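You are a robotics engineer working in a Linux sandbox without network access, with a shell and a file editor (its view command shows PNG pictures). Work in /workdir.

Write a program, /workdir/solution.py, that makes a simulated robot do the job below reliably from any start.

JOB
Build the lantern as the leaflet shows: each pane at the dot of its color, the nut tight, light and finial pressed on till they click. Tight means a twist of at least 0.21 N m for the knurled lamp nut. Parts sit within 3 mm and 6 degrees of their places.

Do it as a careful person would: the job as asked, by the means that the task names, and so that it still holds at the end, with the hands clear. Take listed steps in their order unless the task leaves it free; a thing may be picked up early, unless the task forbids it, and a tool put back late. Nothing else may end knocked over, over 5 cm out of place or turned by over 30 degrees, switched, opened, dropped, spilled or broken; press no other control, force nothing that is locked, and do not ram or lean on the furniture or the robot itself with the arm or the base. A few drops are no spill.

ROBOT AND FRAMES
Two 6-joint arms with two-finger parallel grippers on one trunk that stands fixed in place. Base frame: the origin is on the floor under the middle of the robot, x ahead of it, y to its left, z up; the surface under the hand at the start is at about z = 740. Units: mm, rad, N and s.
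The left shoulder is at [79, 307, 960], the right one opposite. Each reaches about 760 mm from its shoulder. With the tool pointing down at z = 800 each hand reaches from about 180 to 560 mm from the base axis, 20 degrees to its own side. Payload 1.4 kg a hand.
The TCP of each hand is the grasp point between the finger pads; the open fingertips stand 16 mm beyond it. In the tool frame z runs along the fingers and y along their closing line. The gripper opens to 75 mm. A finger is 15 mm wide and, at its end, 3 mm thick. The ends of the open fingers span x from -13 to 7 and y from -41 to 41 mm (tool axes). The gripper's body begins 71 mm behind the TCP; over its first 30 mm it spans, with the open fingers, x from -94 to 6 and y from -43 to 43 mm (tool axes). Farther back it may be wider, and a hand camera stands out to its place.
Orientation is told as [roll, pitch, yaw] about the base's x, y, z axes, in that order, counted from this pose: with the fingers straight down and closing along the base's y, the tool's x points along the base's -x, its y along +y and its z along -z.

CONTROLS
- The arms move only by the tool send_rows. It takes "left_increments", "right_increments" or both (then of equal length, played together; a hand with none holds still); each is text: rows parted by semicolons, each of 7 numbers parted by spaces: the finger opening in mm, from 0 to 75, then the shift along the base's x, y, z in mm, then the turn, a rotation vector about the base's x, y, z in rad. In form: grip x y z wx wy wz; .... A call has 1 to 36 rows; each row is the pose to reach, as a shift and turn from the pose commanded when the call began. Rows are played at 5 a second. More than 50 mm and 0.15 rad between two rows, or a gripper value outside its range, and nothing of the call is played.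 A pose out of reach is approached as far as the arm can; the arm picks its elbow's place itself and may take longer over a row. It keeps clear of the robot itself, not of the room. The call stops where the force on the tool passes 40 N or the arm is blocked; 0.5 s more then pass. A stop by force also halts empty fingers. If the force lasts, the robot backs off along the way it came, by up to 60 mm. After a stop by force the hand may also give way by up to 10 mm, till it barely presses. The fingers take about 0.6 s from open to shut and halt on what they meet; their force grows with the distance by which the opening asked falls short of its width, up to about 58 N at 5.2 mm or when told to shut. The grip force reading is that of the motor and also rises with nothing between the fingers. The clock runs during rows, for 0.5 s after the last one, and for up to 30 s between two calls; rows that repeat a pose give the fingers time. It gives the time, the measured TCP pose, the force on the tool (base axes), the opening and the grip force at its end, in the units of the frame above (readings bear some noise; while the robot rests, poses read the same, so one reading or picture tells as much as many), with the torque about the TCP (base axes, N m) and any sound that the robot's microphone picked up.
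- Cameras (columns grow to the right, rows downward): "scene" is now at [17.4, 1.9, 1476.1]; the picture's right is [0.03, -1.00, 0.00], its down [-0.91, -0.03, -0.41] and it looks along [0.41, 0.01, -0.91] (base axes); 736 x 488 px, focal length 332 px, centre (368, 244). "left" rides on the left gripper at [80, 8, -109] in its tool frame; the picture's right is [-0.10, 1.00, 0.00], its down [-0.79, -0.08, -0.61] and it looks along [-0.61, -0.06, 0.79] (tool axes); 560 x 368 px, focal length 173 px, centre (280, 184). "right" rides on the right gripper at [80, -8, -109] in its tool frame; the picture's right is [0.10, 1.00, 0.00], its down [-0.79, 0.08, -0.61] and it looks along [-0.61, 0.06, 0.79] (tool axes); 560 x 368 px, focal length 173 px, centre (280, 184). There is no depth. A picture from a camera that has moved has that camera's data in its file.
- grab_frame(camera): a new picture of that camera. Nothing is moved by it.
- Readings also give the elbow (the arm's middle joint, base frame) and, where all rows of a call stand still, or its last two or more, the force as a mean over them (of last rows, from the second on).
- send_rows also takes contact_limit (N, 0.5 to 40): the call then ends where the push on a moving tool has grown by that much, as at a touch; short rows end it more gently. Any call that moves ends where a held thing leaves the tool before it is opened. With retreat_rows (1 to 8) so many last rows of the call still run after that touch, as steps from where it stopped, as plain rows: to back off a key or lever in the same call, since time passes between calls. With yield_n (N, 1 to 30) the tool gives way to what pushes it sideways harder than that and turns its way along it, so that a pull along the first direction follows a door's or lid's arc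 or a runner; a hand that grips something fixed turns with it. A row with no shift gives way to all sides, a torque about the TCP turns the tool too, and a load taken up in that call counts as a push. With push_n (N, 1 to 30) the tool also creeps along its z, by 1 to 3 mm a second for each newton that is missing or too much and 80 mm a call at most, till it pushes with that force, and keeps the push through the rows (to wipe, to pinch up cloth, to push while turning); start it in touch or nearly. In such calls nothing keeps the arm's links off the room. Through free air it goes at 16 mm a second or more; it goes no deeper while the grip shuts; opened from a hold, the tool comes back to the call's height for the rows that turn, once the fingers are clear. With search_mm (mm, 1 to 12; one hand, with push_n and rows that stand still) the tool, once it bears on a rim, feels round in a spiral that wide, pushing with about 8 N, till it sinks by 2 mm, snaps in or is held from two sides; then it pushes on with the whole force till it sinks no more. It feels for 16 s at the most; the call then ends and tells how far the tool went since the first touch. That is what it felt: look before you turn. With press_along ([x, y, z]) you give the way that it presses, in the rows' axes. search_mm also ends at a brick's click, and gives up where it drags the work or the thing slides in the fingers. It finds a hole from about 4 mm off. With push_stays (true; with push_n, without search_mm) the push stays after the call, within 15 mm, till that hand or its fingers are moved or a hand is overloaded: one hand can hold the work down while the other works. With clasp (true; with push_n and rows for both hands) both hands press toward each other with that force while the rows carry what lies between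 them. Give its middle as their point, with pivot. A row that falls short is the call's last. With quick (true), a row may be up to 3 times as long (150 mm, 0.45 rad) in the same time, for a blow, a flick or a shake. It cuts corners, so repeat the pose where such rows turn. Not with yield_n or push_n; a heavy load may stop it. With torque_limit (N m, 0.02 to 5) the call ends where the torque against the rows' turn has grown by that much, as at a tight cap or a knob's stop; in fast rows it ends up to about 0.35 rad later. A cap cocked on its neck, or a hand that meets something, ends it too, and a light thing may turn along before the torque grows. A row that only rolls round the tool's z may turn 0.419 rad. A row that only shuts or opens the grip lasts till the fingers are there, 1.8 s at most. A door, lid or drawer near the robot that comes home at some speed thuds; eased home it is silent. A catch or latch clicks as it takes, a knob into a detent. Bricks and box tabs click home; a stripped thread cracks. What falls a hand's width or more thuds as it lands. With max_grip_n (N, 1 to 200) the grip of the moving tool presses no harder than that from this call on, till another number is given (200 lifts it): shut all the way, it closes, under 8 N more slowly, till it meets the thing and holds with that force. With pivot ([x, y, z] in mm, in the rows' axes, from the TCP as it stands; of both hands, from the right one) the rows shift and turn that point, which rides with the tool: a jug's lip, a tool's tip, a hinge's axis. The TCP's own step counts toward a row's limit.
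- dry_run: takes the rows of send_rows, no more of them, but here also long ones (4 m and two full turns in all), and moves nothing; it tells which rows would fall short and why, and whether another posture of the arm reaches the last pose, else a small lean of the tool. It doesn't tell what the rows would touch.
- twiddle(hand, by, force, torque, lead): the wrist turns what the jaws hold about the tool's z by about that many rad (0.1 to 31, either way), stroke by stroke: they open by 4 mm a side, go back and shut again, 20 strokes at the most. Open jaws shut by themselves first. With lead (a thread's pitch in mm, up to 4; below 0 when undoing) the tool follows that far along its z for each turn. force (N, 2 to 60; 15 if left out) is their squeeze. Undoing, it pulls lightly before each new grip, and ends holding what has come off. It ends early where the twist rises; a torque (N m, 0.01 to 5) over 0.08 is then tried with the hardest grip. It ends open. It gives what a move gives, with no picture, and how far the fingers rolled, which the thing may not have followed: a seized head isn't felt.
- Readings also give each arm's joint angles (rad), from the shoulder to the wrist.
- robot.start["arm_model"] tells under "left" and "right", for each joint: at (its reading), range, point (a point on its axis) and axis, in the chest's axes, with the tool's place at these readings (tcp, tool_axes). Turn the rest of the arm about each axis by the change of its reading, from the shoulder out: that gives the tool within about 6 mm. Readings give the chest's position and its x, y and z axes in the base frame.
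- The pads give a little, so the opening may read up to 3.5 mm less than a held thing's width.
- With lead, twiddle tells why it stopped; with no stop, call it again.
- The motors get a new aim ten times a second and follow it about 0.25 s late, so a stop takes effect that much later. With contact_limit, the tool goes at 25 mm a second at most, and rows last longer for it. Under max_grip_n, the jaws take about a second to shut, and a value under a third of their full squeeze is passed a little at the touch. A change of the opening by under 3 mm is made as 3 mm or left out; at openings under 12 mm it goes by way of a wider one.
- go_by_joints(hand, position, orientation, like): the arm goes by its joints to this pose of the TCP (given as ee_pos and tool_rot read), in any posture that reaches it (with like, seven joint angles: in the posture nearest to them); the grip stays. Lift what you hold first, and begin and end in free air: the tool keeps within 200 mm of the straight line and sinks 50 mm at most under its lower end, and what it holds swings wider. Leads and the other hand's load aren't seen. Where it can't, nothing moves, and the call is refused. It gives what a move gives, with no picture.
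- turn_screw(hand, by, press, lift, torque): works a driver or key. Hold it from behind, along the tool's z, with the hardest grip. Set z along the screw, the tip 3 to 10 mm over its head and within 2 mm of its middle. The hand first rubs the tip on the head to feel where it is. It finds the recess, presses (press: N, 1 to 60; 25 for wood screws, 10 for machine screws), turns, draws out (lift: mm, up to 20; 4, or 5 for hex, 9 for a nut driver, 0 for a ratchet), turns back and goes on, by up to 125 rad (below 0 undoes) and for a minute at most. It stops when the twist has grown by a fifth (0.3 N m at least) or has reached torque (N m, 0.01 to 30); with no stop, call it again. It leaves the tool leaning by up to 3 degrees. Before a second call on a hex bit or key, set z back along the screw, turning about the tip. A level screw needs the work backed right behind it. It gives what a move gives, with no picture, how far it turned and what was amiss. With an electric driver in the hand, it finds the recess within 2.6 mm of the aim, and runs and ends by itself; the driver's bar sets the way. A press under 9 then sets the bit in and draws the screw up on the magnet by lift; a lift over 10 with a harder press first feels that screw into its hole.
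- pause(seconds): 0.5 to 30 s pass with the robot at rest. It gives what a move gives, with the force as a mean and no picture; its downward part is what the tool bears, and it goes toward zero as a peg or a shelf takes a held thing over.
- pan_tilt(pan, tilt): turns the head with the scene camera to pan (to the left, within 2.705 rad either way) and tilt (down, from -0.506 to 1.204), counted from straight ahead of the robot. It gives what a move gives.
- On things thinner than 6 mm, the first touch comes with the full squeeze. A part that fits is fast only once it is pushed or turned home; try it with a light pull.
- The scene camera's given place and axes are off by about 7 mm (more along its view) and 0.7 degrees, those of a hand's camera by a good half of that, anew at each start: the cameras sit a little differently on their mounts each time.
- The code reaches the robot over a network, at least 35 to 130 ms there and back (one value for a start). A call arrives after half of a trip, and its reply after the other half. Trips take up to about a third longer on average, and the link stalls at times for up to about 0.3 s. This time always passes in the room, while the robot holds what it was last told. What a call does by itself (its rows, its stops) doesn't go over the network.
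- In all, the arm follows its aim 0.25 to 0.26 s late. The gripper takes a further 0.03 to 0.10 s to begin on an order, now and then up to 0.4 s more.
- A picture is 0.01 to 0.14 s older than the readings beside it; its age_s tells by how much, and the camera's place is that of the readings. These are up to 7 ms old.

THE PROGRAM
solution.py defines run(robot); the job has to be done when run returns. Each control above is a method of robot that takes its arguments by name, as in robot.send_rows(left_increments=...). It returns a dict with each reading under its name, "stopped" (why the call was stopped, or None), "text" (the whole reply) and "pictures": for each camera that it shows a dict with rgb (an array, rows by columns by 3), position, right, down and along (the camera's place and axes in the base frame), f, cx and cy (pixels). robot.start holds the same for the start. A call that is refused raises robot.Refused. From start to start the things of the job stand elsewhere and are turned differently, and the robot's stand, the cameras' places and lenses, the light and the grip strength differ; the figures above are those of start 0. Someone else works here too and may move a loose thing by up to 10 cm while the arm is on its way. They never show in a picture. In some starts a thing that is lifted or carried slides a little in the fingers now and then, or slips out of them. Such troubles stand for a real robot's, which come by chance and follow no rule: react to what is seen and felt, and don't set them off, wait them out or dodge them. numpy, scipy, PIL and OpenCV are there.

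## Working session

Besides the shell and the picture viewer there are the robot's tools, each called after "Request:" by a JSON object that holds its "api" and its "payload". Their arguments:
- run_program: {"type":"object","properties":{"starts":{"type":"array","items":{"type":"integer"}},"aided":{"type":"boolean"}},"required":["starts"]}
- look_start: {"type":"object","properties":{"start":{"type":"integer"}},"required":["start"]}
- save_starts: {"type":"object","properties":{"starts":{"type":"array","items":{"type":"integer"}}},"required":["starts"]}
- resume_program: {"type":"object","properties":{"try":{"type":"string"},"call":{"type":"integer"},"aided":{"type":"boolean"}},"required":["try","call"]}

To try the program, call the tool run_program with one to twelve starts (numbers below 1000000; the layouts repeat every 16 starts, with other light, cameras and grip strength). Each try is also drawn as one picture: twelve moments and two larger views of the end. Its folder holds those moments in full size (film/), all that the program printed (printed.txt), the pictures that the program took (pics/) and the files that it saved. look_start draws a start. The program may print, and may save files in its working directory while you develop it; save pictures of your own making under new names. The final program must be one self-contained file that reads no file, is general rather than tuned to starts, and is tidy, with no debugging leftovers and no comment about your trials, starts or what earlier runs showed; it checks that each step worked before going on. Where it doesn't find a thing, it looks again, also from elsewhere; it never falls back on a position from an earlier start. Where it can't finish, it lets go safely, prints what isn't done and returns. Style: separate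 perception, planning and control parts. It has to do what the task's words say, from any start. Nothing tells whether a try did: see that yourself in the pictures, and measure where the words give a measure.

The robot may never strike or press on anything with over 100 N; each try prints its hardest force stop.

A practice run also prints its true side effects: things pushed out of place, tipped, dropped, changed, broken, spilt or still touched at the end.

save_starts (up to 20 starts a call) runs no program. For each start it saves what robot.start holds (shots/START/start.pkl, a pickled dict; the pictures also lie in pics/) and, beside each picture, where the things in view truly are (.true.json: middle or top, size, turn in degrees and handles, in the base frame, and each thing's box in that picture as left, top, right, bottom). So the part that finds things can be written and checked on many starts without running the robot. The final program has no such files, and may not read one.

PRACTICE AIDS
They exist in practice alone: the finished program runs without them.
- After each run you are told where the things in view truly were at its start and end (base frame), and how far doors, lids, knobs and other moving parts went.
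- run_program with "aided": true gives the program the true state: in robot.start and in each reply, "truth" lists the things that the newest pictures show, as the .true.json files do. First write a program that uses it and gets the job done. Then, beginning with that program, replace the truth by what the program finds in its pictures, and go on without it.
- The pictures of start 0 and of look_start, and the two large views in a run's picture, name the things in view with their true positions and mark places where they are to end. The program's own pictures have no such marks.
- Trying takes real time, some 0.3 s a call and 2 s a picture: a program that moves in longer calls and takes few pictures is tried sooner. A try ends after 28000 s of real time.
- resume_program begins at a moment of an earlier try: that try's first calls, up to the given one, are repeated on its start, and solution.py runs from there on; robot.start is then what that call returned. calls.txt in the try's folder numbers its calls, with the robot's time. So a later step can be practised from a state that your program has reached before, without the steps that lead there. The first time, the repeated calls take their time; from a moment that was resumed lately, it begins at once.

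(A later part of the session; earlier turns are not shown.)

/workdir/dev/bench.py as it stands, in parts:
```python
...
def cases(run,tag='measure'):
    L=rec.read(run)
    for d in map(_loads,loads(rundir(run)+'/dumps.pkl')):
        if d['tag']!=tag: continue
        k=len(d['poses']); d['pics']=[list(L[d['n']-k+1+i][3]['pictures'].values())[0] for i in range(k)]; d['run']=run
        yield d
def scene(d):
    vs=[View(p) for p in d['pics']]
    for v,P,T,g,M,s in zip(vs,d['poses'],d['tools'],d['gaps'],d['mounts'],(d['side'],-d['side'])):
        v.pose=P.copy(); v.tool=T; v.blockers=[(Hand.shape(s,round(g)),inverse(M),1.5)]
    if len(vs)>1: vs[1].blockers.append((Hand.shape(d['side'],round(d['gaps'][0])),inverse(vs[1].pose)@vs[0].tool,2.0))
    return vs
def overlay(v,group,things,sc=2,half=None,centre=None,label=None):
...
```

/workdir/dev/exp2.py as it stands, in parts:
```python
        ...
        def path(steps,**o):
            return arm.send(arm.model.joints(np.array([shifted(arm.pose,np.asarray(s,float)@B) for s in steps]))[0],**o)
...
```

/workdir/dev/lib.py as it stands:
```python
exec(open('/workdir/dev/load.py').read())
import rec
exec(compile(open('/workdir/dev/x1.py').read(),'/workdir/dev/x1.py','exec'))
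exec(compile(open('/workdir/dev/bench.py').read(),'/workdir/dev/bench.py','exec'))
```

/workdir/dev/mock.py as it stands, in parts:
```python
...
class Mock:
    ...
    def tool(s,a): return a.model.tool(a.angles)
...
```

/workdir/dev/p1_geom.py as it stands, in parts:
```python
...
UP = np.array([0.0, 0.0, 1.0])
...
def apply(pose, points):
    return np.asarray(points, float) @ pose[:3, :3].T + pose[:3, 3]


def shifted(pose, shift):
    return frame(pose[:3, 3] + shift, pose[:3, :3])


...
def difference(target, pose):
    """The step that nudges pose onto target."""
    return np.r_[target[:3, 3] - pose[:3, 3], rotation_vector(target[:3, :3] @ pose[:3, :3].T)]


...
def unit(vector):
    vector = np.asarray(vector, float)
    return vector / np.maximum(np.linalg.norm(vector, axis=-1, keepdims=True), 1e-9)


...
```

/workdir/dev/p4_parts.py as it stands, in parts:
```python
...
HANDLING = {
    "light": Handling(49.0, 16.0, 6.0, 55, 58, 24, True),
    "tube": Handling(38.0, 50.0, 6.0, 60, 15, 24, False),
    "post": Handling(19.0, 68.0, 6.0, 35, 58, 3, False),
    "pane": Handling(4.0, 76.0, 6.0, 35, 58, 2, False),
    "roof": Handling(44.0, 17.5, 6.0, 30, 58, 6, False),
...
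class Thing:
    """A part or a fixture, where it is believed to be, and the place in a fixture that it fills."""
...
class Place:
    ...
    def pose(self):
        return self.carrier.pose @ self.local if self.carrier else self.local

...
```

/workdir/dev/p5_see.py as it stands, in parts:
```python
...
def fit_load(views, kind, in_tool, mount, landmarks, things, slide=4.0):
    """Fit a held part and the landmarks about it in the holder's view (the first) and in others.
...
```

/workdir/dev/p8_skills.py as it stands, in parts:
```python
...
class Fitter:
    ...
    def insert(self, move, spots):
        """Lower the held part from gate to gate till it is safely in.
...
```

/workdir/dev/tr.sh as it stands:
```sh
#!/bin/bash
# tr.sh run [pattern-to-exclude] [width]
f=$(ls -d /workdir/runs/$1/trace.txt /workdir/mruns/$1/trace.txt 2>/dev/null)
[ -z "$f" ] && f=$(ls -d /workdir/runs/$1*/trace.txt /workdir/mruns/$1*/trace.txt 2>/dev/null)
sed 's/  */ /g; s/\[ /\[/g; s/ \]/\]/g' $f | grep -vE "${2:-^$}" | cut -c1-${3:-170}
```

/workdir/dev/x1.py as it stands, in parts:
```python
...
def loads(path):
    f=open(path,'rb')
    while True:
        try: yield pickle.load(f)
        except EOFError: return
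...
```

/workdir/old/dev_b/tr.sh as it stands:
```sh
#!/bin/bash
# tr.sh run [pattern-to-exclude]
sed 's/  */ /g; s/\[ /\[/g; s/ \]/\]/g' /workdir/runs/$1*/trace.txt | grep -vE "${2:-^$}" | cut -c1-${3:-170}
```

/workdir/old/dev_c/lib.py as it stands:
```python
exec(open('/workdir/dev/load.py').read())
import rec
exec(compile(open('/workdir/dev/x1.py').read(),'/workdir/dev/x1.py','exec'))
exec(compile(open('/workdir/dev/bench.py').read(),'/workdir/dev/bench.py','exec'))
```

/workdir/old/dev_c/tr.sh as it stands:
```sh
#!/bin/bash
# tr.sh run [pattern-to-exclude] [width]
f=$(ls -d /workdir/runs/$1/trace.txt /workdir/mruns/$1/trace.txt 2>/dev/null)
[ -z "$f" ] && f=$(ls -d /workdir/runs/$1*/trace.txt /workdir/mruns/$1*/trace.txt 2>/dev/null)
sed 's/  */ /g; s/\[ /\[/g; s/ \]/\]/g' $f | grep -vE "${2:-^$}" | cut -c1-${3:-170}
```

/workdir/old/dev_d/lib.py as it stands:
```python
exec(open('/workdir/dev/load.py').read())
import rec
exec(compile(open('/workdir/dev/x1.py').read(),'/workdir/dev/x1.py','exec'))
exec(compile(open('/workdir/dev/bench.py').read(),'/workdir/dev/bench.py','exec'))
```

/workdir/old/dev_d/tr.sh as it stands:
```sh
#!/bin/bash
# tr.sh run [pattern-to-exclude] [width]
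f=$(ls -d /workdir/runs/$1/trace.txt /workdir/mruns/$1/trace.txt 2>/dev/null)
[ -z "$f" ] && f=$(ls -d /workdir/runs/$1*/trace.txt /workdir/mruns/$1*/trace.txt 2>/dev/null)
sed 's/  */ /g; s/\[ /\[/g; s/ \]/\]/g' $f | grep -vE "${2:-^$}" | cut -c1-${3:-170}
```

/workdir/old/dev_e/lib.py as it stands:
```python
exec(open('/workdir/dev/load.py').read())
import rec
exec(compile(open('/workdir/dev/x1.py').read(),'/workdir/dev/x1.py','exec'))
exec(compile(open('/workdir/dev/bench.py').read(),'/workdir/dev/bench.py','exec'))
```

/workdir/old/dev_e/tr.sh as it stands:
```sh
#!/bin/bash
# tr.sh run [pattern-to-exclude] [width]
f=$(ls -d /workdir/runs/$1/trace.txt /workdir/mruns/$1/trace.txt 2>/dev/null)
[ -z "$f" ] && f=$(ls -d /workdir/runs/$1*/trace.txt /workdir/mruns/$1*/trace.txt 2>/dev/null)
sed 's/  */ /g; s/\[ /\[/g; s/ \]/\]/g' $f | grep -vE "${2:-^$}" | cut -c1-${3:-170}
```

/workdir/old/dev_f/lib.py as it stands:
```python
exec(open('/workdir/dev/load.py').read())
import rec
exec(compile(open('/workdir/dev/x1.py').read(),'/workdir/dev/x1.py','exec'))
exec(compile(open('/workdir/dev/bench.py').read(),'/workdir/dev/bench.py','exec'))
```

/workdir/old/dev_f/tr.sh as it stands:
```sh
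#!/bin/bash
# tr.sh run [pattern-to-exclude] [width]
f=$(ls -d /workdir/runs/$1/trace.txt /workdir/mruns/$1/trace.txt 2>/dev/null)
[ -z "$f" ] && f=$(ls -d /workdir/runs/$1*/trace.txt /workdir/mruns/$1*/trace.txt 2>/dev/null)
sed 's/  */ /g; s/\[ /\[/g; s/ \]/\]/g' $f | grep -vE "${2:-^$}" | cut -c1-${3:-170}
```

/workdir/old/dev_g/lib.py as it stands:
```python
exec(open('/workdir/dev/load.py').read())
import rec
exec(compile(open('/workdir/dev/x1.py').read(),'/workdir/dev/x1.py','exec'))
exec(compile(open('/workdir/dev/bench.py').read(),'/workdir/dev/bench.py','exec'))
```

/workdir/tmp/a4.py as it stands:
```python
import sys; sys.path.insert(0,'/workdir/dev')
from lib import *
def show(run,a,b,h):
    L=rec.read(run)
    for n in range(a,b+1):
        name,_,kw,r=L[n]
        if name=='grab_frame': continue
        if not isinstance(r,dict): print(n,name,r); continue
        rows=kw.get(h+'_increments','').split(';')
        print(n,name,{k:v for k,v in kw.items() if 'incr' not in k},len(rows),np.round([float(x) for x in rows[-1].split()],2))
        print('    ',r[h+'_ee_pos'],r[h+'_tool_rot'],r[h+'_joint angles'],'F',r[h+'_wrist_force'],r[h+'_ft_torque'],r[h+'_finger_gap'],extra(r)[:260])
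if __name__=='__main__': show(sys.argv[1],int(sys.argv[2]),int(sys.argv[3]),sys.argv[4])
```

```bash
cd /workdir; for s in 47 52 48 49; do echo == $s; dev/tr.sh 037_start$s 'settle|   fit|cal |hues|mount' 230 | grep -B9 -A9 TROUBLE | cut -c1-230; done | head -c 22000
```

```text
== 47
[456] seat cap 2 0.63 [-0.16 -0.19 2.07 0. -0. -0.]
[456] checkpoint
[456] MOVE press_home cap right 2.64 tilt 15.0 from [407.6 -44.43 884.07] to [407.76 -44.24 882.] clock 787.6
[456] go [('right', 1, 13)]
[458] aim cap 0.65 [448] [0.33 0.08 -1.55 -0. 0. -0.]
[458] own 0.57 [72] [-0.05 -0.01 0.05 0.01 -0. -0.]
[460] aim cap 0.61 [446] [-0.29 0.41 -0.55 -0. 0. 0.]
[460] own 0.54 [73] [-0. -0.08 -0.17 -0. -0.01 -0.]
[462] shut [-0.12 -0.95 0.06] F [-0.5 -0.1 1.1] T [-0.01 0.02 -0.09] gap 43.5/58 
[462] TROUBLE the cap is not where it was
[462] checkpoint
[464] go [('right', 3, 17)]
[466] in place? 0.65 [0.08 -0.07 2.11]
[466] checkpoint
[466] MOVE press_home cap right 2.4 tilt 15.0 from [407.53 -44.38 884.11] to [407.44 -44.31 882.] clock 806.6
[466] go [('right', 3, 19)]
[468] aim cap 0.59 [433] [0.59 0.54 -1.25 -0. 0. -0.]
[468] own 0.52 [72] [-0.44 -0.21 -0.04 0. -0. -0.]
[470] aim cap 0.58 [428] [0.05 -0.11 -1.04 -0. 0. 0.]
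== 52
[407] align 96 [-2.81 -4.31 1.7] [-0.22 0.41 -0.18]
[411] fit [0.44 0.21 0.48 0.58] [105 109 814 650] sd [0.37 0.21 0.47]
[411] measure 0.33 0.48 slid [-0.41 0.08 0.] dG [-1.26 -0.7 0.88 0.01 -0.01 -0.01] drift [0.57 -0.14 1.12]
[411] align 96 [0.01 1.82 0.86] [0.91 -0.46 0.14]
[416] fit [0.42 0.17 0.48 0.57] [105 106 826 645] sd [0.43 0.2 0.52]
[416] measure 0.3 0.48 slid [0.24 -0.08 0.] dG [-1.04 -0.05 0.13 -0. -0.01 -0.01] drift [1.41 -0.89 0.94]
[416] fit [0.53 0.65 0.47 0.56] [107 105 817 654] sd [0.34 0.19 0.31]
[416] measure 0.6 0.47 slid [0.13 0.05 0.] dG [-1.908e+01 6.800e-01 1.276e+01 -1.000e-02 -2.900e-01 -1.000e-02] drift [1.28 -0.91 1.03]
[416] align 96 [-0.49 21.65 -3.24] [16.62 0.56 0.53]
[416] TROUBLE the right arm cannot go straight there
[416] checkpoint
[417] go [('right', 3, 26), ('left', 1, 23)]
[420] fit [0.62 0.62 0.44 0.68] [108 118 259 246] sd [0.47 0.19 0.61]
[420] measure 0.63 0.44 slid [0.95 -0.15 -0.] dG [-1.11 0.45 7.29 0. 0. 0.] drift [1.49 -0.17 2.07]
[420] align 18 [1.21 1.89 5.37] [0.91 0.56 -0.08]
[423] fit [0.6 0.64 0.46 0.72] [108 118 259 233] sd [0.37 0.18 0.5]
[423] measure 0.63 0.46 slid [0.22 0.29 -0.] dG [-0.43 0.43 0.84 -0. 0. -0.] drift [1.53 -0.37 2.8]
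[423] align 18 [0.28 0.31 0.33] [0.22 -0.05 0.08]
[424] sank 14 [-0.02 -0.07 15.53] F [0. 0.2 3.] T [0.03 0.07 0.01] gap 3.0/51 
--
[501] sank 12 [1.54 1.05 0.43] F [-1.6 0.4 5.6] T [0.14 -0.14 0.08] gap 44.4/50 the left tool went since the first touch: [1.6, 0.7, -29.2] | stopped in row 3 (left hand): it sank and bears again, or is held from two sides; the co
[501] at [1.54 1.05 0.43]
[505] seat roof 2 0.53 [0.6 -0.04 1.7 0. -0. -0.]
[505] checkpoint
[505] MOVE carry cap right 1.15 tilt 35.0 from [358.14 -278.07 740.] to [411.5 115.24 882.] clock 883.1
[505] go [('right', 2, 23)]
[507] aim cap 0.63 [105] [0.83 -0.83 -1.01 -0. 0. -0.]
[509] aim cap 0.56 [101] [1.5 0.59 -0.03 0. 0. -0.]
[511] stopped: stopped in row 1 (right hand): the force on the tool passed its limit at 40 N (the readings are from after the stop); the commanded pose is now the measured one
[511] TROUBLE an arm was held up: stopped in row 1 (right hand): the force on the tool passed its limit at 40 N (the readings are from after the stop); the commanded pose is now the measured one
[511] checkpoint
[513] checkpoint
[513] MOVE carry cap right 1.2 tilt 35.0 from [360.47 -278.31 740.] to [411.5 115.24 882.] clock 898.2
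[513] go [('right', 1, 14)]
[515] aim cap 0.57 [104] [-0.52 0.07 -0.91 -0. -0. -0.]
[517] aim cap 0.45 [100] [2.28 0.07 -0.59 -0. 0. 0.]
[519] shut [2.01 -0.45 1.77] F [-5.4 0. 13.8] T [-0.19 0.05 -0.1] gap 37.5/51 stops so far: 1, the hardest at 40 N
[520] go [('left', 2, 12), ('right', 2, 23)]
[523] fit [0.52 0.45 0.64 0.61] [89 72 264 425] sd [0.31 0.2 0.37]
== 48
[453] seat roof 2 0.62 [0.57 -0.24 1.79 -0. -0. 0.01]
[453] checkpoint
[453] MOVE carry cap left 0.9 tilt 20.0 from [236.36 -95.42 740.] to [360.78 19.51 882.] clock 788.6
[453] go [('left', 3, 23)]
[455] aim cap 0.86 [110] [-1.7 -1.26 0.04 0. 0. -0.]
[457] aim cap 0.84 [106] [-0.34 -0.79 -0.25 0. 0. 0.]
[459] shut [-0.3 -0.33 1.31] F [1.3 -1.3 7.3] T [0.1 0.05 -0.09] gap 38.1/58 
[460] go [('right', 1, 6), ('left', 3, 17)]
[461] stopped: stopped in row 5 (left hand): the held thing left the tool; the commanded pose is now the measured one
[461] TROUBLE the cap has left the left hand
[461] checkpoint
[463] go [('left', 1, 16), ('right', 2, 15)]
[465] search cap [0.67] [205.14 -99.49 740.]
[465] checkpoint
[465] MOVE carry cap right 2.9 tilt 10.0 from [205.14 -99.49 740.] to [360.78 19.51 882.] clock 813.4
[465] go [('right', 1, 24)]
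[467] aim cap 0.78 [110] [-0.12 -1.37 0.06 -0. -0. 0.]
[469] aim cap 0.47 [108] [0.07 0.46 0.13 -0. -0. -0.]
[471] shut [0.41 0.25 0.5] F [1. -0.3 2.1] T [0.03 0.03 0.05] gap 38.0/58 
--
[594] at [-0.26 0.52 0.84]
[598] seat bead 2 0.64 [0.29 0.06 -0.82 0. -0. 0.]
[598] checkpoint
[598] go [('right', 2, 23)]
[600] search finial [0.76, 0.33, 0.16, 0.12] [206.98 -324.3 748.]
[600] MOVE carry finial right 3.55 tilt 100.0 from [206.98 -324.3 748.] to [280. -224.87 748.] stage clock 1129.9
[600] go [('right', 1, 13)]
[602] aim finial 0.71 [88] [-1.87 1.78 -2.48 -0. -0. -0.01]
[604] aim finial 0.02 [89] [0.84 0.51 0.14 -0. -0. -0.]
[604] TROUBLE the finial is not where it was
[604] checkpoint
[605] checkpoint
[605] go [('right', 1, 7)]
[607] search finial [0.49, 0.08, 0.05, 0.03] [206.67 -324.01 748.]
[607] MOVE carry finial right 4.36 tilt 120.0 from [206.67 -324.01 748.] to [340. -304.87 748.] stage clock 1141.9
[607] go [('right', 1, 15)]
[609] aim finial 0.69 [87] [-1.76 1.72 -1.87 -0. -0. -0.02]
[611] aim finial 0.57 [86] [0.17 0.19 -0.88 -0. -0. 0.01]
[613] shut [-5.4 0.03 2.32] F [1.4 0.4 7.1] T [-0.09 -0.05 0.] gap 14.8/58 
== 49
[409] align 96 [-0.25 0.55 0.03] [0.27 0.15 -0.27]
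[410] sank 92 [0.34 1.19 93.32] F [-0.8 0. 3.1] T [0.03 0.1 -0.04] gap 3.1/53 
[411] sank -2 [0.62 0.95 -0.44] F [2.4 0.9 9.6] T [-0.1 0.23 -0.02] gap 3.1/53 
[411] at [0.62 0.95 -0.44]
[415] seat pane 2 0.52 [0.06 -0.1 0.44 0.01 -0. 0.]
[415] checkpoint
[415] MOVE carry roof left 0.36 tilt 30.0 from [329.87 198.53 740.] to [419.01 -40.24 860.] clock 705.4
[415] go [('left', 1, 17)]
[417] aim roof 0.05 [238] [-5.47 -2.19 -0.09 -0. 0. -0.]
[417] TROUBLE the roof is not where it was
[417] checkpoint
[418] go [('left', 1, 11), ('right', 1, 13)]
[421] search roof [0.73, 0.06, 0.06] [293.17 256.94 740.]
[421] checkpoint
[421] MOVE carry roof left 0.6 tilt 30.0 from [293.17 256.94 740.] to [419.01 -40.24 860.] clock 716.1
[421] go [('left', 1, 19)]
[423] aim roof 0.62 [269] [2.35 0.45 0.53 0. -0. -0.]
[425] aim roof 0.63 [256] [0.53 0.18 0.66 0. -0. 0.]
[427] shut [-0.4 -0.47 0.02] F [-3. 1.7 10.9] T [0.26 -0.12 -0.02] gap 44.5/53 
```

```bash
cd /workdir; python tmp/a4.py 037_start52 505 520 right | cut -c1-220; grep -h "seat " runs/03[2-7]*/trace.txt | sed 's/\[ */[/g; s/  */ /g' | awk '{k=$3; z=$8; n[k]++; s[k]+=z; q[k]+=z*z} END{for(k in n) printf "%s n=%d mean %.2f sd %.2f\n",k,n[k],s[k]/n[k],sqrt(q[k]/n[k]-(s[k]/n[k])^2)}'; grep -h "seat roof" runs/037*/trace.txt
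```

```text
506 send_rows {} 23 [  62.   -179.26 -319.75 -218.85   -0.34    0.44   -1.35]
     [364.4, -278.6, 801.2] [0.059, -0.613, -0.033] [0.056, 0.108, 0.0, 2.616, -0.197, 1.564, 0.073] F [0.2, 1.3, 3.5] [0.05, 0.08, 0.02] 62.1 
508 send_rows {} 9 [ 62.     1.15  -2.05 -37.87  -0.01  -0.    -0.  ]
     [364.4, -280.0, 763.7] [0.037, -0.613, -0.03] [0.063, 0.284, 0.0, 2.651, -0.408, 1.587, 0.077] F [-1.9, -0.2, 3.8] [0.1, 0.08, -0.02] 62.1 
510 send_rows {} 8 [62.    2.4  -0.01 -9.6   0.   -0.    0.  ]
     [367.9, -280.1, 756.3] [0.042, -0.627, -0.031] [0.059, 0.333, 0.0, 2.655, -0.475, 1.583, 0.075] F [-10.7, 3.2, 26.5] [-0.84, 0.23, -0.38] 61.6 
511 send_rows {'max_grip_n': 58} 2 [ 0.  0. -0.  0.  0. -0.  0.]
     [371.2, -282.1, 757.3] [0.028, -0.641, -0.026] [0.059, 0.335, 0.0, 2.655, -0.489, 1.593, 0.07] F [1.5, 1.1, -1.4] [-0.12, -0.03, -0.08] 54.5 stops so far: 1, the hardest at 40 N | stopped in row 1 (right hand): the 
512 send_rows {} 2 [70.5 -0.   0.   0.  -0.   0.   0. ]
     [371.1, -282.5, 757.5] [0.024, -0.637, -0.024] [0.061, 0.333, 0.0, 2.651, -0.48, 1.597, 0.068] F [-1.1, -1.3, -2.7] [0.04, -0.13, 0.04] 70.6 stops so far: 1, the hardest at 40 N
513 send_rows {} 6 [70.5   0.99 -0.16 45.94  0.   -0.    0.  ]
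     [370.1, -282.5, 800.3] [0.024, -0.628, -0.025] [0.059, 0.126, 0.0, 2.609, -0.222, 1.597, 0.068] F [0.4, 0.2, -3.9] [-0.01, -0.08, 0.0] 70.6 stops so far: 1, the hardest at 40 N
514 send_rows {} 14 [62.   -2.1  -1.45  1.02  0.01  0.    0.53]
     [365.6, -282.5, 802.7] [0.054, -0.623, 0.489] [-0.075, 0.145, 0.0, 2.541, -0.066, 1.206, -0.483] F [-2.7, -0.1, 1.6] [0.07, 0.1, -0.04] 62.6 stops so far: 1, the hardest at 40 N
516 send_rows {} 9 [ 62.     1.09  -1.2  -39.01  -0.01  -0.01  -0.  ]
     [366.5, -283.1, 764.0] [0.035, -0.634, 0.497] [-0.072, 0.309, 0.0, 2.592, -0.297, 1.215, -0.482] F [0.5, 1.5, 4.0] [0.06, 0.12, 0.02] 62.6 stops so far: 1, the hardest at 40 N
518 send_rows {} 8 [ 62.     2.26  -0.45 -10.08  -0.01   0.01   0.  ]
     [369.2, -282.9, 756.6] [0.037, -0.628, 0.499] [-0.07, 0.351, 0.0, 2.58, -0.321, 1.216, -0.482] F [-8.1, 2.0, 20.5] [-0.58, -0.14, -0.27] 62.1 stops so far: 1, the hardest at 40 N
519 send_rows {'max_grip_n': 58} 2 [ 0.  0.  0.  0.  0. -0. -0.]
     [371.7, -283.9, 756.8] [0.021, -0.633, 0.508] [-0.068, 0.354, 0.0, 2.58, -0.335, 1.223, -0.487] F [-4.8, -0.1, 14.3] [-0.19, 0.05, -0.1] 37.5 stops so far: 1, the hardest at 40 N
520 send_rows {} 6 [ 0.    0.91 -0.21 45.84 -0.   -0.   -0.  ]
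     [371.1, -284.2, 798.8] [0.023, -0.628, 0.506] [-0.068, 0.169, 0.0, 2.539, -0.103, 1.225, -0.485] F [0.1, -0.1, -5.0] [0.07, -0.08, 0.03] 37.5 stops so far: 1, the hardest at 40 N
light n=24 mean 0.45 sd 0.20
finial n=40 mean 0.69 sd 1.23
cap n=25 mean 0.21 sd 0.42
nut n=25 mean 0.10 sd 0.46
bead n=24 mean -0.44 sd 0.43
tube n=25 mean 0.55 sd 1.17
roof n=25 mean 0.78 sd 0.90
post n=144 mean -0.08 sd 0.36
pane n=152 mean 0.19 sd 2.05
[509] seat roof 2 0.55 [ 0.18 -1.13 -0.97 -0.01 -0.   -0.  ]
[423] seat roof 2 0.46 [ 0.35 -0.41  0.21  0.    0.   -0.01]
[369] seat roof 2 0.66 [ 0.32 -0.17  0.91 -0.   -0.    0.01]
[476] seat roof 2 0.61 [ 0.18 -0.49  1.94  0.   -0.   -0.01]
[417] seat roof 2 0.61 [-0.13 -0.26  2.09 -0.   -0.01 -0.01]
[428] seat roof 1 0.65 [ 0.33  0.09 -0.82  0.    0.01  0.  ]
[453] seat roof 2 0.62 [ 0.57 -0.24  1.79 -0.   -0.    0.01]
[442] seat roof 2 0.54 [ 0.11 -0.86  1.15 -0.    0.    0.02]
[498] seat roof 2 0.46 [-0.7  -0.99  0.75 -0.01  0.   -0.  ]
[464] seat roof 2 0.42 [-0.54  0.35  0.67  0.    0.    0.01]
[505] seat roof 2 0.53 [ 0.6  -0.04  1.7   0.   -0.   -0.  ]
[455] seat roof 2 0.49 [-0.03  0.98  0.9   0.01 -0.01 -0.01]
[437] seat roof 2 0.55 [-0.05  0.13  0.82  0.01 -0.   -0.01]
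```

```bash
cd /workdir; grep -h "\] shut" runs/037*/trace.txt | sed 's/\[ */[/g; s/  */ /g; s/[][]/ /g' | awk '{print $9, $5, $15}' | sort -n -r | head -20; cat dev/bench.py | head -70; cat tmp/a5.py
```

```text
19.6 1.35 38.8/54
15.7 1.44 38.6/57
13.8 1.77 37.5/51
11.6 -0.72 22.3/51
11. 0.89 37.7/58
10.9 1.17 26.6/54
10.9 0.02 44.5/53
10.8 0.9 25.0/58
10.3 0.19 45.0/56
9.2 2.06 16.2/56
9.2 1.67 38.8/58
9.2 0.22 45.1/53
8.7 2.06 37.5/58
8.7 1.62 16.2/58
8.5 1.16 16.3/51
8.4 0.84 24.8/57
8.1 1.49 45.1/58
8.1 0.06 44.5/58
7.6 0.51 26.4/58
7.4 0.92 26.8/58
"""offline replay of measurements"""
def cases(run,tag='measure'):
    L=rec.read(run)
    for d in map(_loads,loads(rundir(run)+'/dumps.pkl')):
        if d['tag']!=tag: continue
        k=len(d['poses']); d['pics']=[list(L[d['n']-k+1+i][3]['pictures'].values())[0] for i in range(k)]; d['run']=run
        yield d
def scene(d):
    vs=[View(p) for p in d['pics']]
    for v,P,T,g,M,s in zip(vs,d['poses'],d['tools'],d['gaps'],d['mounts'],(d['side'],-d['side'])):
        v.pose=P.copy(); v.tool=T; v.blockers=[(Hand.shape(s,round(g)),inverse(M),1.5)]
    if len(vs)>1: vs[1].blockers.append((Hand.shape(d['side'],round(d['gaps'][0])),inverse(vs[1].pose)@vs[0].tool,2.0))
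    return vs
def overlay(v,group,things,sc=2,half=None,centre=None,label=None):
    im=cv2.resize(v.rgb[:,:,::-1].clip(0,255).astype(np.uint8),None,fx=sc,fy=sc,interpolation=cv2.INTER_CUBIC)
    for i,t in enumerate(group):
        for p in v.project(Outline(v,[t],things).points): cv2.circle(im,tuple(int(round(x)) for x in (p+0.5)*sc-0.5),1,(255,0,255) if i else (255,255,0),-1)
    if half:
        h=np.broadcast_to(half,2); c=np.clip(v.project(group[0].middle if centre is None else centre),h,v.size-h).astype(int); im=im[(c[1]-h[1])*sc:(c[1]+h[1])*sc,(c[0]-h[0])*sc:(c[0]+h[0])*sc].copy()
    im=im[::-1,::-1].copy() if v.focal<250 else im
    if label: cv2.putText(im,str(label),(3,14),0,0.5,(0,255,255),1)
    return im
class Done(BaseException): pass
class Replay:
    """feeds recorded replies; stops after call `until` or when the calls differ in kind"""
    class Refused(Exception): pass
    def __init__(s,run,until=10**6,n=0):
        s.L=rec.read(run); s.start=s.L[n][3]; s.n=n; s.until=until
    def __getattr__(s,name):
        def call(**kw):
            s.n+=1
            if s.n>s.until or s.n not in s.L or s.L[s.n][0]!=name: raise Done(s.n,name)
            return s.L[s.n][3]
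        return call
def replay(run,until,work=lambda job:(job.prepare(),job.build())):
    job=Job(Replay(run,until))
    try: work(job)
    except Done as e: print('replay ended',e)
    return job
import sys; sys.path.insert(0,'/workdir/dev')
from lib import *
def sheet(run,ns,half=(95,75),sc=3):
    rows=[]
    for d in cases(run,'measure'):
        if d['n'] not in ns: continue
        vs=scene(d); mount=d['mounts'][0]
        seen=fit_load(vs,d['kind'],d['in_tool'],mount,d['landmarks'],d['things'],d['slide'])
        held=Thing(d['kind'],seen.tool@seen.in_tool)
        print(d['n'],seen.part,seen.marks,held.pose[:3,3])
        rows.append(np.hstack([overlay(v,[held],d['things']+[held],sc,half,held.middle+UP*(15 if d['kind']=='pane' else 0),label=d['n']) for v in vs]))
    cv2.imwrite('tmp/o.png',np.vstack(rows))
if __name__=='__main__': sheet(sys.argv[1],[int(x) for x in sys.argv[2:]])
```

```bash
cd /workdir; cat > tmp/w1.py <<'E'
import sys; sys.path.insert(0,'/workdir/dev')
from lib import *
import time
for run in sys.argv[1:]:
    for d in cases(run,'measure'):
        vs=scene(d); mount=d['mounts'][0]
        seen=fit_load(vs,d['kind'],d['in_tool'],mount,d['landmarks'],d['things'],d['slide'])
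        if seen.part<0.9*seen.marks or seen.part<0.45:
            t=time.time()
            far=fit_load(vs,d['kind'],shifted(d['in_tool'],-6*vs[0].tool[2,:3]),mount,d['landmarks'],d['things'],16.0)
            print(run,d['n'],d['kind'],len(vs),'narrow %.2f marks %.2f wide %.2f'%(seen.part,seen.marks,far.part),np.round(difference(far.in_tool,seen.in_tool),2),'%.1fs'%(time.time()-t),flush=True)
E
(python tmp/w1.py 037_start45 037_start43 037_start44 037_start46 037_start47 037_start48 > tmp/w1a.txt 2>&1 &) ; timeout 560 python tmp/w1.py 037_start52 037_start49 037_start50 037_start51 037_start53 037_start54 > tmp/w1b.txt 2>&1; wc -l tmp/w1?.txt; cat tmp/w1?.txt | awk '$10>$6+0.03 || $6<0.4' | sed 's/  */ /g' | cut -c1-150
```

```text
   88 tmp/w1a.txt
  105 tmp/w1b.txt
  193 total
037_start45 172 post 2 narrow 0.43 marks 0.68 wide 0.62 [ 7.86 0.11 10.16 0. -0.02 -0. ] 1.8s
037_start45 180 post 2 narrow 0.22 marks 0.63 wide 0.37 [13.1 -0.32 -3.99 -0.04 0.04 -0.06] 2.1s
037_start45 188 post 2 narrow 0.36 marks 0.68 wide 0.46 [11.97 -0.28 -9.33 0. 0.13 -0. ] 1.6s
037_start45 192 post 2 narrow 0.36 marks 0.68 wide 0.43 [ 12.81 -0.34 -10.08 0. 0.13 -0. ] 1.7s
037_start45 197 post 2 narrow 0.37 marks 0.66 wide 0.43 [ 22.63 -0.95 -27.89 0.01 0.41 -0.01] 1.6s
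037_start45 203 post 2 narrow 0.34 marks 0.67 wide 0.40 [ 15.35 -0.75 -16.85 0. 0.14 -0.01] 1.8s
037_start45 210 post 2 narrow 0.33 marks 0.64 wide 0.40 [ 17.28 -0.81 -20.11 0. 0.31 -0.01] 1.7s
037_start45 213 post 2 narrow 0.33 marks 0.64 wide 0.40 [ 16.03 -0.7 -17.73 -0. 0.2 -0.01] 1.7s
037_start45 217 post 2 narrow 0.32 marks 0.66 wide 0.38 [ 16.23 -0.66 -15.16 0. 0.23 -0.01] 1.7s
037_start43 139 post 2 narrow 0.54 marks 0.62 wide 0.58 [ 0.01 -0.17 -0.19 0.01 -0. 0.02] 2.3s
037_start43 671 finial 2 narrow 0.52 marks 0.63 wide 0.66 [-6.84 -0.11 -3.37 0. -0.08 0. ] 0.6s
037_start44 468 nut 2 narrow 0.56 marks 0.65 wide 0.61 [ 0.41 -0.07 -0.52 0. 0.01 -0. ] 0.8s
037_start44 471 nut 2 narrow 0.50 marks 0.65 wide 0.54 [ 0.65 -0.05 -0.97 -0. 0.02 0. ] 0.8s
037_start44 561 bead 2 narrow 0.52 marks 0.64 wide 0.56 [ 0.56 -0.06 -0.94 0. -0. -0. ] 1.1s
037_start46 224 post 2 narrow 0.46 marks 0.57 wide 0.50 [-0.63 -0.46 -1.26 0.03 -0.02 0.04] 1.7s
037_start46 505 nut 2 narrow 0.36 marks 0.60 wide 0.57 [ 6.31 -0.03 -9.12 0.01 0.06 0. ] 0.9s
037_start46 508 nut 2 narrow 0.30 marks 0.61 wide 0.31 [-5.9 -0.01 9.36 -0. -0.18 0. ] 1.1s
037_start46 511 nut 2 narrow 0.31 marks 0.60 wide 0.56 [ 3.24 -0.41 -4.79 0. 0.02 -0. ] 1.0s
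037_start48 67 light 2 narrow 0.57 marks 0.65 wide 0.61 [ 0.41 -0.08 -0.27 -0. 0.01 0. ] 1.5s
037_start48 643 finial 2 narrow 0.38 marks 0.62 wide 0.32 [11.49 0.48 3.38 -0. 0.15 0. ] 0.5s
037_start52 63 light 2 narrow 0.44 marks 0.67 wide 0.50 [-0.66 -0.19 0.72 -0. 0.01 0. ] 1.3s
037_start52 85 tube 2 narrow 0.42 marks 0.43 wide 0.48 [ 2.43 0.3 -6.9 0.16 0.07 0.1 ] 1.2s
037_start52 391 pane 2 narrow 0.31 marks 0.39 wide 0.56 [-20.07 0.12 13.38 -0. -0.32 -0.01] 2.0s
037_start52 398 pane 2 narrow 0.33 marks 0.51 wide 0.65 [-21.03 -0.47 14.53 0.01 -0.31 -0.02] 1.9s
037_start52 406 pane 2 narrow 0.33 marks 0.47 wide 0.61 [-19.26 -0.49 13.47 0. -0.31 -0.02] 1.9s
037_start52 411 pane 2 narrow 0.33 marks 0.48 wide 0.57 [-18.03 0.26 12.58 -0.01 -0.3 -0.01] 2.0s
037_start52 416 pane 2 narrow 0.30 marks 0.48 wide 0.61 [-18.09 0.73 12.76 -0.01 -0.28 -0. ] 2.1s
037_start52 523 cap 2 narrow 0.49 marks 0.61 wide 0.53 [ 0.48 -0.15 -0.7 0. 0.02 -0. ] 1.2s
037_start52 631 bead 2 narrow 0.44 marks 0.56 wide 0.49 [ 0.63 -0.08 -0.34 -0. 0.04 0. ] 1.1s
037_start52 686 finial 2 narrow 0.30 marks 0.49 wide 0.55 [ 2.52 0.37 -6.92 -0. 0.37 0. ] 0.8s
037_start52 695 finial 2 narrow 0.40 marks 0.50 wide 0.44 [-1.09 0.62 1.71 -0. -0.08 0.01] 1.0s
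037_start52 712 finial 2 narrow 0.29 marks 0.49 wide 0.52 [ 0.82 0.47 -2.25 -0. 0.13 0.01] 0.6s
037_start49 58 light 2 narrow 0.57 marks 0.68 wide 0.63 [-0.63 0.1 0.74 0. -0.01 -0. ] 1.2s
037_start49 86 tube 2 narrow 0.51 marks 0.69 wide 0.56 [-0.57 -0.19 0.5 -0.04 0. -0.03] 1.3s
037_start49 89 tube 2 narrow 0.49 marks 0.70 wide 0.53 [-0.15 0.14 -0.67 -0.09 0. -0.05] 1.3s
037_start49 478 nut 2 narrow 0.43 marks 0.59 wide 0.53 [ 0.55 -0.03 -0.13 -0. 0.04 0. ] 0.9s
037_start49 481 nut 2 narrow 0.53 marks 0.62 wide 0.58 [ 0.81 -0.01 -0.52 -0. 0.04 0. ] 0.9s
037_start50 160 post 2 narrow 0.49 marks 0.54 wide 0.53 [-0.03 -0.61 0.69 0.05 0.02 0.07] 2.1s
037_start50 527 nut 2 narrow 0.38 marks 0.60 wide 0.50 [ 1.02 0.04 -1.58 0. 0.03 -0. ] 0.9s
037_start50 543 nut 2 narrow 0.53 marks 0.59 wide 0.58 [-0.16 -0.09 0.23 0. 0. -0. ] 0.8s
037_start50 638 bead 2 narrow 0.48 marks 0.63 wide 0.52 [ 0.21 -0.07 -0.41 0. -0. -0. ] 1.3s
037_start50 690 finial 2 narrow 0.42 marks 0.54 wide 0.47 [ 4.03 -0.43 -4.55 0.01 0.33 -0.01] 0.7s
037_start51 85 tube 2 narrow 0.33 marks 0.53 wide 0.45 [ 0.96 -0.27 -6.08 0.16 -0.02 0.09] 1.5s
037_start51 88 tube 2 narrow 0.32 marks 0.51 wide 0.56 [-0.2 -0.06 -2.09 0. -0.04 -0. ] 1.4s
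037_start51 443 roof 2 narrow 0.48 marks 0.53 wide 0.55 [-0.03 0.03 -0.02 0. -0. -0. ] 2.9s
037_start51 500 nut 2 narrow 0.48 marks 0.63 wide 0.56 [ 0.71 0.02 -1.13 0.01 0.03 -0. ] 1.0s
037_start53 441 roof 2 narrow 0.28 marks 0.49 wide 0.69 [-0.56 -0.13 0.18 0.04 -0.01 0.07] 3.0s
037_start53 495 nut 2 narrow 0.49 marks 0.64 wide 0.64 [ 3.47 -0.02 -5.19 0.01 0.05 -0. ] 0.9s
037_start53 498 nut 2 narrow 0.46 marks 0.62 wide 0.61 [ 1.91 -0.17 -2.68 0. 0.06 -0. ] 0.9s
037_start53 501 nut 2 narrow 0.54 marks 0.64 wide 0.58 [ 1.16 -0.16 -1.68 0. 0.03 -0. ] 0.8s
037_start54 71 light 2 narrow 0.43 marks 0.51 wide 0.48 [ 1.36 0.16 0.16 0. 0.1 -0.01] 0.8s
037_start54 490 nut 2 narrow 0.45 marks 0.63 wide 0.49 [ 2.99 -0.2 -4.38 -0. 0.03 -0. ] 0.8s
037_start54 495 nut 2 narrow 0.52 marks 0.63 wide 0.58 [ 0.66 -0.04 -0.92 -0. 0.01 0. ] 0.8s
037_start54 602 bead 2 narrow 0.49 marks 0.61 wide 0.53 [ 1.65 -0.17 -1.82 -0. 0.04 -0. ] 1.0s
```

```bash
cd /workdir; cat > tmp/w2.py <<'E'
import sys; sys.path.insert(0,'/workdir/dev')
from lib import *
rows=[]
for a in sys.argv[1:]:
    run,n=a.split('/'); run='037_start'+run if len(run)<4 else run
    for d in cases(run,'measure'):
        if d['n']!=int(n): continue
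        vs=scene(d); mount=d['mounts'][0]; p0=[v.pose.copy() for v in vs]
        seen=fit_load(vs,d['kind'],d['in_tool'],mount,d['landmarks'],d['things'],d['slide'])
        print(a,'cam steps',[np.round(difference(v.pose,p),3) for v,p in zip(vs,p0)])
        far=fit_load(vs,d['kind'],shifted(d['in_tool'],-6*vs[0].tool[2,:3]),mount,d['landmarks'],d['things'],16.0)
        print('  narrow',np.round(difference(seen.in_tool,d['in_tool']),2),'wide',np.round(difference(far.in_tool,d['in_tool']),2))
        ims=[]
        for s in (seen,far):
            held=Thing(d['kind'],s.tool@s.in_tool)
            ims+=[overlay(v,[held]+d['landmarks'],d['things']+[held],3,(62,62),held.middle-UP*12,label=a) for v in vs]
        rows.append(np.hstack(ims))
cv2.imwrite('tmp/o.png',np.vstack(rows))
E
python tmp/w2.py 46/505 53/495 43/671; dev/tr.sh 037_start46 'settle|  go' 200 | sed -n '/^\[49[5-9]\]/,/^\[530\]/p' | head -50
```

```text
46/505 cam steps [array([-0.959, -1.059, -2.039,  0.004, -0.001,  0.007]), array([ 1.027,  0.628, -2.928, -0.005, -0.   , -0.005])]
  narrow [-2.25  0.35  4.45 -0.    0.   -0.  ] wide [ 4.05  0.32 -4.67  0.    0.06 -0.  ]
53/495 cam steps [array([-0.244, -0.625, -1.277,  0.003,  0.002,  0.003]), array([ 0.986,  0.798, -2.156, -0.003,  0.001, -0.001])]
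  narrow [-1.99  0.1   2.02 -0.   -0.    0.  ] wide [ 1.47  0.08 -3.16  0.    0.05 -0.  ]
43/671 cam steps [array([-0.223, -1.787, -0.579,  0.001,  0.003,  0.001]), array([-1.043,  0.823, -0.443,  0.001, -0.001,  0.001])]
  narrow [-1.49  0.45  1.45 -0.01 -0.   -0.  ] wide [-8.33  0.35 -1.92 -0.   -0.08 -0.  ]
[495] seat cap 2 0.65 [-0.07 0.15 0.2 -0. 0. -0.]
[495] checkpoint
[495] MOVE carry nut right 1.34 tilt 25.0 from [294.66 -112.89 740.] to [411.91 58.13 897.5] clock 844.1
[495] go [('right', 3, 21)]
[497] aim nut 0.71 [93] [0.74 1.52 -1.71 -0. 0. 0.]
[499] aim nut 0.62 [93] [1.33 1.13 -0.26 -0. 0. -0.]
[501] shut [-1.16 -0.41 0.84] F [-3.5 -2.1 8.4] T [-0.08 0.01 -0.05] gap 24.8/57 
[502] go [('right', 2, 25)]
[505] fit [0.37 0.33 0.69 0.6] [61 50 376 568] sd [0.34 0.32 0.45]
[505] measure 0.36 0.6 slid [0.25 -0.05 0.] dG [-2.25 0.35 4.45 -0. 0. -0.] drift [-1.14 -0.05 -1.35]
[505] align 34 [-1.69 1.92 4.66] [-0.3 0.96 0.14]
[508] fit [0.42 0.15 0.7 0.61] [61 54 371 560] sd [0.33 0.33 0.48]
[508] measure 0.3 0.61 slid [-0.34 0.34 -0.] dG [1.46 0.36 -2.3 -0. 0. 0.] drift [-0.64 -0.28 -1.38]
[508] align 34 [-0.81 -1.92 0.73] [-0.15 0.19 -0.23]
[511] fit [0.44 0.1 0.7 0.6] [59 41 356 568] sd [0.45 0.32 0.68]
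[511] measure 0.31 0.6 slid [0.28 -0.24 0.] dG [1. 0.27 -1.45 0. 0. -0.] drift [-1.11 0.05 -1.37]
[511] align 34 [-1.83 -0.71 1.24] [-0.01 0.04 -0.01]
[512] sank 30 [-2.04 -0. 30.72] F [8.3 7.6 2.5] T [-0.04 0.09 -0.02] gap 24.8/57 
[513] stopped: stopped in row 7 (right hand): the force on the tool changed by as much as was asked; the commanded pose now lies on the row's line, as far along as the tool got
[513] sank 9 [-0.85 1.03 30.43] F [-8. -8.3 -4.3] T [0.09 -0.05 -0.01] gap 24.8/57 stopped in row 7 (right hand): the force on the tool changed by as much as was asked; the commanded pose now lies on 
[514] stopped: stopped in row 3 (right hand): it sank and bears again, or is held from two sides; the commanded pose is now the measured one
[514] felt [0.86 5.76 -3.73] F [-1.2 -0.7 5.2] T [-0.17 0.14 0.04] gap 24.8/57 the right tool went since the first touch: [1.2, 2.2, -5.0] | stopped in row 3 (right hand): it sank and bears again, or 
[514] sank 9 [0.86 5.76 -3.73] F [-1.2 -0.7 5.2] T [-0.17 0.14 0.04] gap 24.8/57 the right tool went since the first touch: [1.2, 2.2, -5.0] | stopped in row 3 (right hand): it sank and bears again, o
[514] at [0.86 5.76 -3.73]
[518] seat nut 2 0.64 [-0.27 -0.24 -0.11 0.01 -0. -0.]
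[518] checkpoint
[518] strokes left [-135. 70. -35.]
[518] go [('right', 1, 16), ('left', 2, 18)]
[520] look 0.52 nut 133.4 drift [0.14 0.85 -0.72 -0. -0.01 0.01]
[523] look 0.52 nut 133.23 drift [0.28 -0.65 -0.96 0. 0. 0.01]
[523] swung [2.23 4.93 4.09]
[525] look 0.54 nut 133.13 drift [-0.82 -2.44 -1.19 0. 0. 0.01]
[525] swung [0.28 2.06 -0.28]
[527] look 0.55 nut 133.06 drift [-0.97 -2.75 -1.11 0. 0. 0.]
[527] swung [0.02 -0.66 0.45]
[528] stroke False False 191.74 [-0.02, 0.03, 0.07] F [-7.2 1.9 4.6] T [-0.08 -0.06 0.1] gap 26.2/57 
[530] look 0.55 nut 132.52 drift [0.06 -1.08 -1.21 0. 0. 0.01]
```

View /workdir/tmp/o.png

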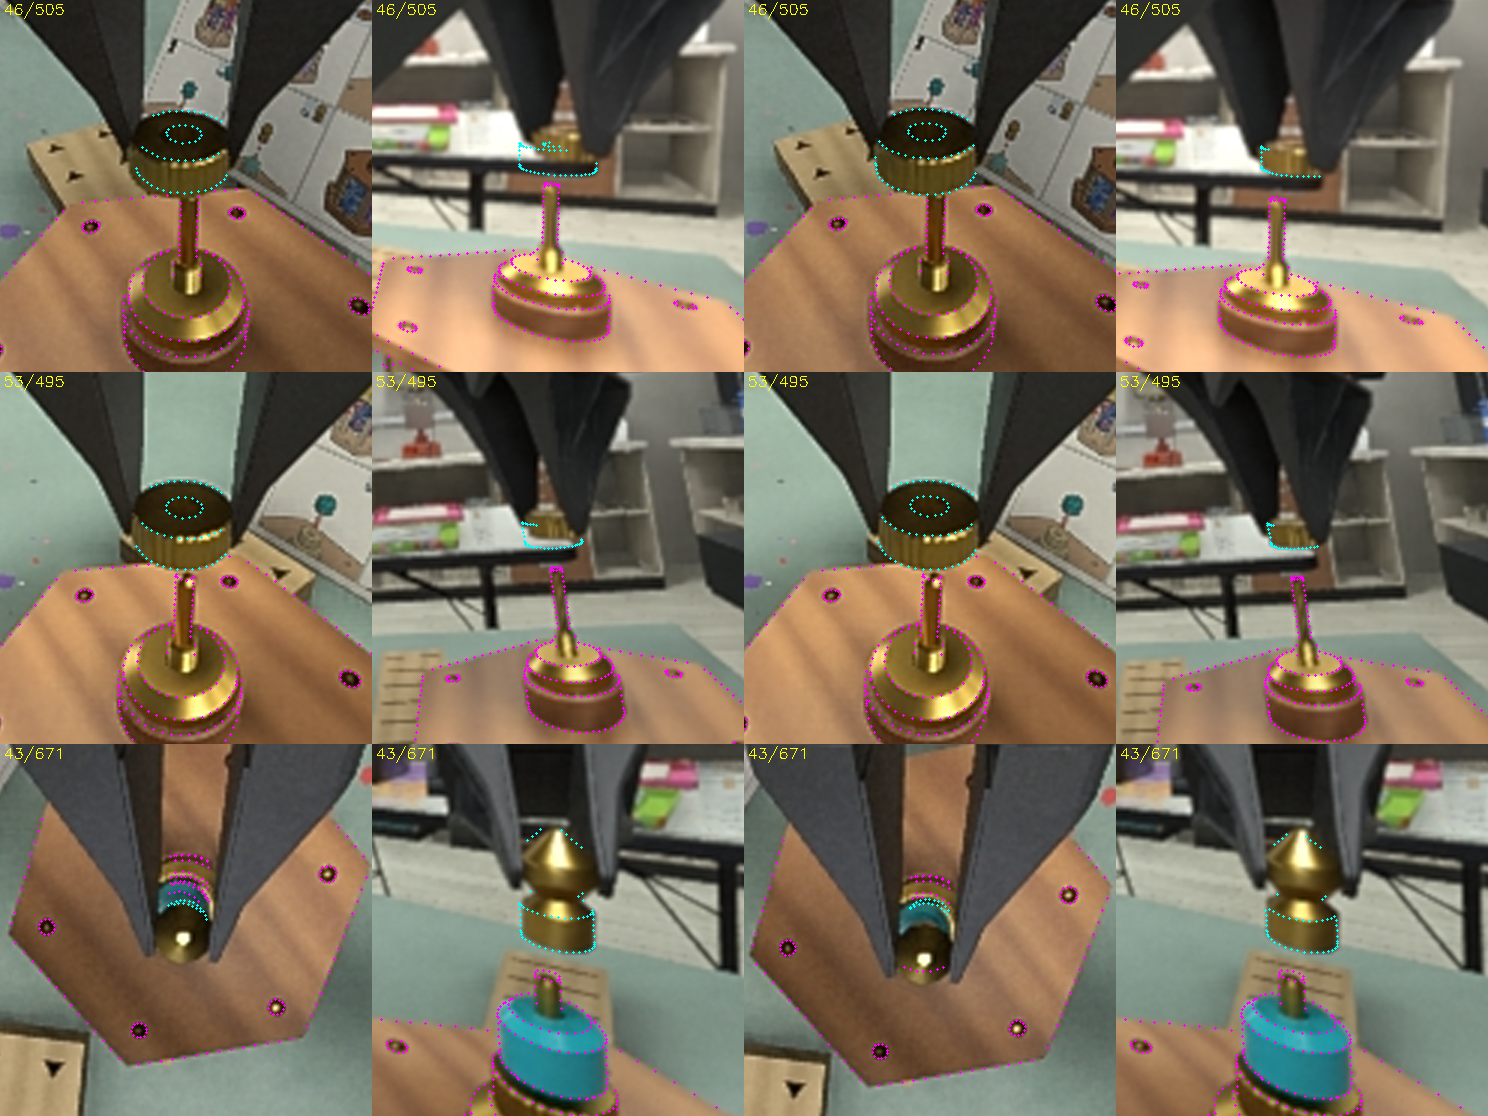

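```bash
cd /workdir; cat > tmp/w3.py <<'E'
import sys; sys.path.insert(0,'/workdir/dev')
from lib import *
import glob,os
S=collections.defaultdict(list)
for r in sorted(glob.glob('runs/037*')+glob.glob('runs/032*')):
    D=[d for d in map(_loads,loads(r+'/dumps.pkl')) if d['tag']=='measure'] if 0 else None
import lib
for r in sorted(glob.glob('runs/037*')):
    D=[d for d in map(lib._loads,loads(r+'/dumps.pkl')) if d['tag']=='measure']
    i=0; row=collections.defaultdict(list)
    while i<len(D):
        j=i+1
        while j<len(D) and D[j]['slide']!=6.0: j+=1
        if j>i+1:
            a,b=D[i],D[min(j-1,i+2)]
            p=HANDLING[a['kind']].height*UP
            dp=apply(b['in_tool'],p)-apply(a['in_tool'],p); ray=unit(apply(a['in_tool'],p)-a['mounts'][0][:3,3])
            S[a['kind']].append((dp@ray,dp@np.cross((0,1,0),ray))); row[a['kind']].append((a['side'],dp@ray))
        i=j
    print(os.path.basename(r),' '.join('%s %s'%(k,','.join('%s%.1f'%('LR'[s<0],x) for s,x in v)) for k,v in row.items()))
for k,v in S.items(): v=np.array(v); print(k,len(v),'along med %.1f sd %.1f | across med %.1f sd %.1f'%(np.median(v[:,0]),v[:,0].std(),np.median(v[:,1]),v[:,1].std()))
E
python tmp/w3.py
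```

```text
037_start43 light R1.4 tube L-1.6 post L-0.4,L-0.3,L0.5,L-0.8,L-0.8,L-1.5 pane R-0.6,L-0.5,R-1.0,L-1.0,L-0.1,R-1.6,R-3.3,R-5.3 roof L-0.3 cap R-3.7 nut L-4.6 bead L-0.1 finial R2.1
037_start44 light L-2.7 tube R-1.6 post R-0.6,R-0.3,L-0.8,L-1.6,L-1.3,L-1.9 pane R-0.1,R-0.0,R-3.9,R1.1,R-1.7,R-5.2 roof L0.6 cap R-2.2 nut R-2.3 bead R0.0 finial R-3.3
037_start45 light R-5.0 tube R-0.4 post L-1.4,L-1.3,L-11.2,L0.8,L-1.1,L1.9 pane L-0.2 roof L-0.2 cap L-1.8 nut L-3.1 bead L-2.5 finial R-2.0
037_start46 light R0.8 tube L-1.8 post L0.7,L-0.1,L-0.3,L-1.6,L-1.8,L0.9 pane R-0.9,L-1.1,R0.6,R-2.1,R0.2,R-1.7,R-6.1 roof L-0.6 cap R-1.5 nut R2.3 bead L-2.4 finial R-5.8
037_start47 light R-0.0 tube R-1.1 post R-0.6,R-0.3,L-0.1,L-1.3,L-0.6,L-2.7 pane R-0.3,R0.5,R-3.0,R-3.0,R-5.4,R-5.1 roof L1.3 cap R-1.6 nut R-2.8 bead L-1.9 finial R-3.6
037_start48 light R0.3 tube R-1.1 post L-0.6,L-0.1,L0.3,L1.2,L0.2,L0.4 pane R0.7,L3.0,R1.2,R1.4,R-1.0,R-2.3,R-4.9 roof L-0.1 cap R-0.0 nut R-2.4 bead R-3.1 finial R-3.3
037_start49 light R-0.5 tube R-1.5 post R-2.3,L-0.8,L-0.4,L0.2,L-1.0,L-0.7 pane R-1.5,R0.6,R-0.2,R-4.2,R-5.1,R-5.2 roof L-0.0 cap R-2.6 nut R-5.0 bead R-3.8 finial R-2.5
037_start50 light L-5.7 tube L-2.1 post L-1.6,L-0.0,L-0.1,L-0.5,L-0.7,L-3.1 pane R0.2,L-0.5,R-0.1,R-1.9,R-3.3,R-4.4,R-4.0 roof L0.1 cap L-1.9 nut R-2.5 bead R-2.9 finial R-4.1
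037_start51 light R5.7 tube R-1.5 post L-0.1,L-1.5,L-0.1,L-1.3,L-0.9,L-2.5 pane R-1.1,L-1.9,R0.1,R0.0,R-2.5,R-3.1,R-4.9 roof L-0.5 cap R-1.1 nut R-0.8 bead L-2.7 finial R-1.5
037_start52 light R-1.5 tube R-4.6 post L-0.9,L-1.5,L-0.3,L-2.0,L-0.8,L0.6 pane R1.1,L-2.7,L-0.1,L-1.4,R-0.4,R-1.7,R6.8,R-2.5,R-4.1 roof L-0.3 cap R-3.5 nut R-4.1 bead R-4.3 finial R-4.6
037_start53 light R2.5 tube R-3.7 post R-2.1,L-0.8,L-0.6,L-2.6,L-0.7,L-1.4 pane R-0.1,L0.3,R1.6,R2.0,R-3.0,R-5.3,R-4.4 roof L-0.5 cap R-0.5 nut R1.1 bead R-0.8 finial R-3.0
037_start54 light R0.1 tube R-3.7 post R-1.0,L-0.5,L-0.3,L-0.9,L-0.8,L-1.3 pane R0.2,L-0.8,R0.0,R-0.1,R-3.8,R-3.9,R-5.4 roof L0.5 cap R-1.8 nut R-1.5 bead R-2.6 finial R-1.0
light 12 along med 0.0 sd 3.0 | across med -0.1 sd 0.6
tube 12 along med -1.6 sd 1.2 | across med -0.4 sd 1.5
post 72 along med -0.7 sd 1.5 | across med -0.3 sd 1.1
pane 78 along med -1.1 sd 2.4 | across med -0.3 sd 1.7
roof 12 along med -0.1 sd 0.5 | across med 0.3 sd 0.4
cap 12 along med -1.8 sd 1.0 | across med 0.3 sd 0.5
nut 12 along med -2.4 sd 2.1 | across med -0.2 sd 0.6
bead 12 along med -2.5 sd 1.3 | across med -0.5 sd 0.6
finial 12 along med -3.1 sd 1.9 | across med 0.3 sd 1.1
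```

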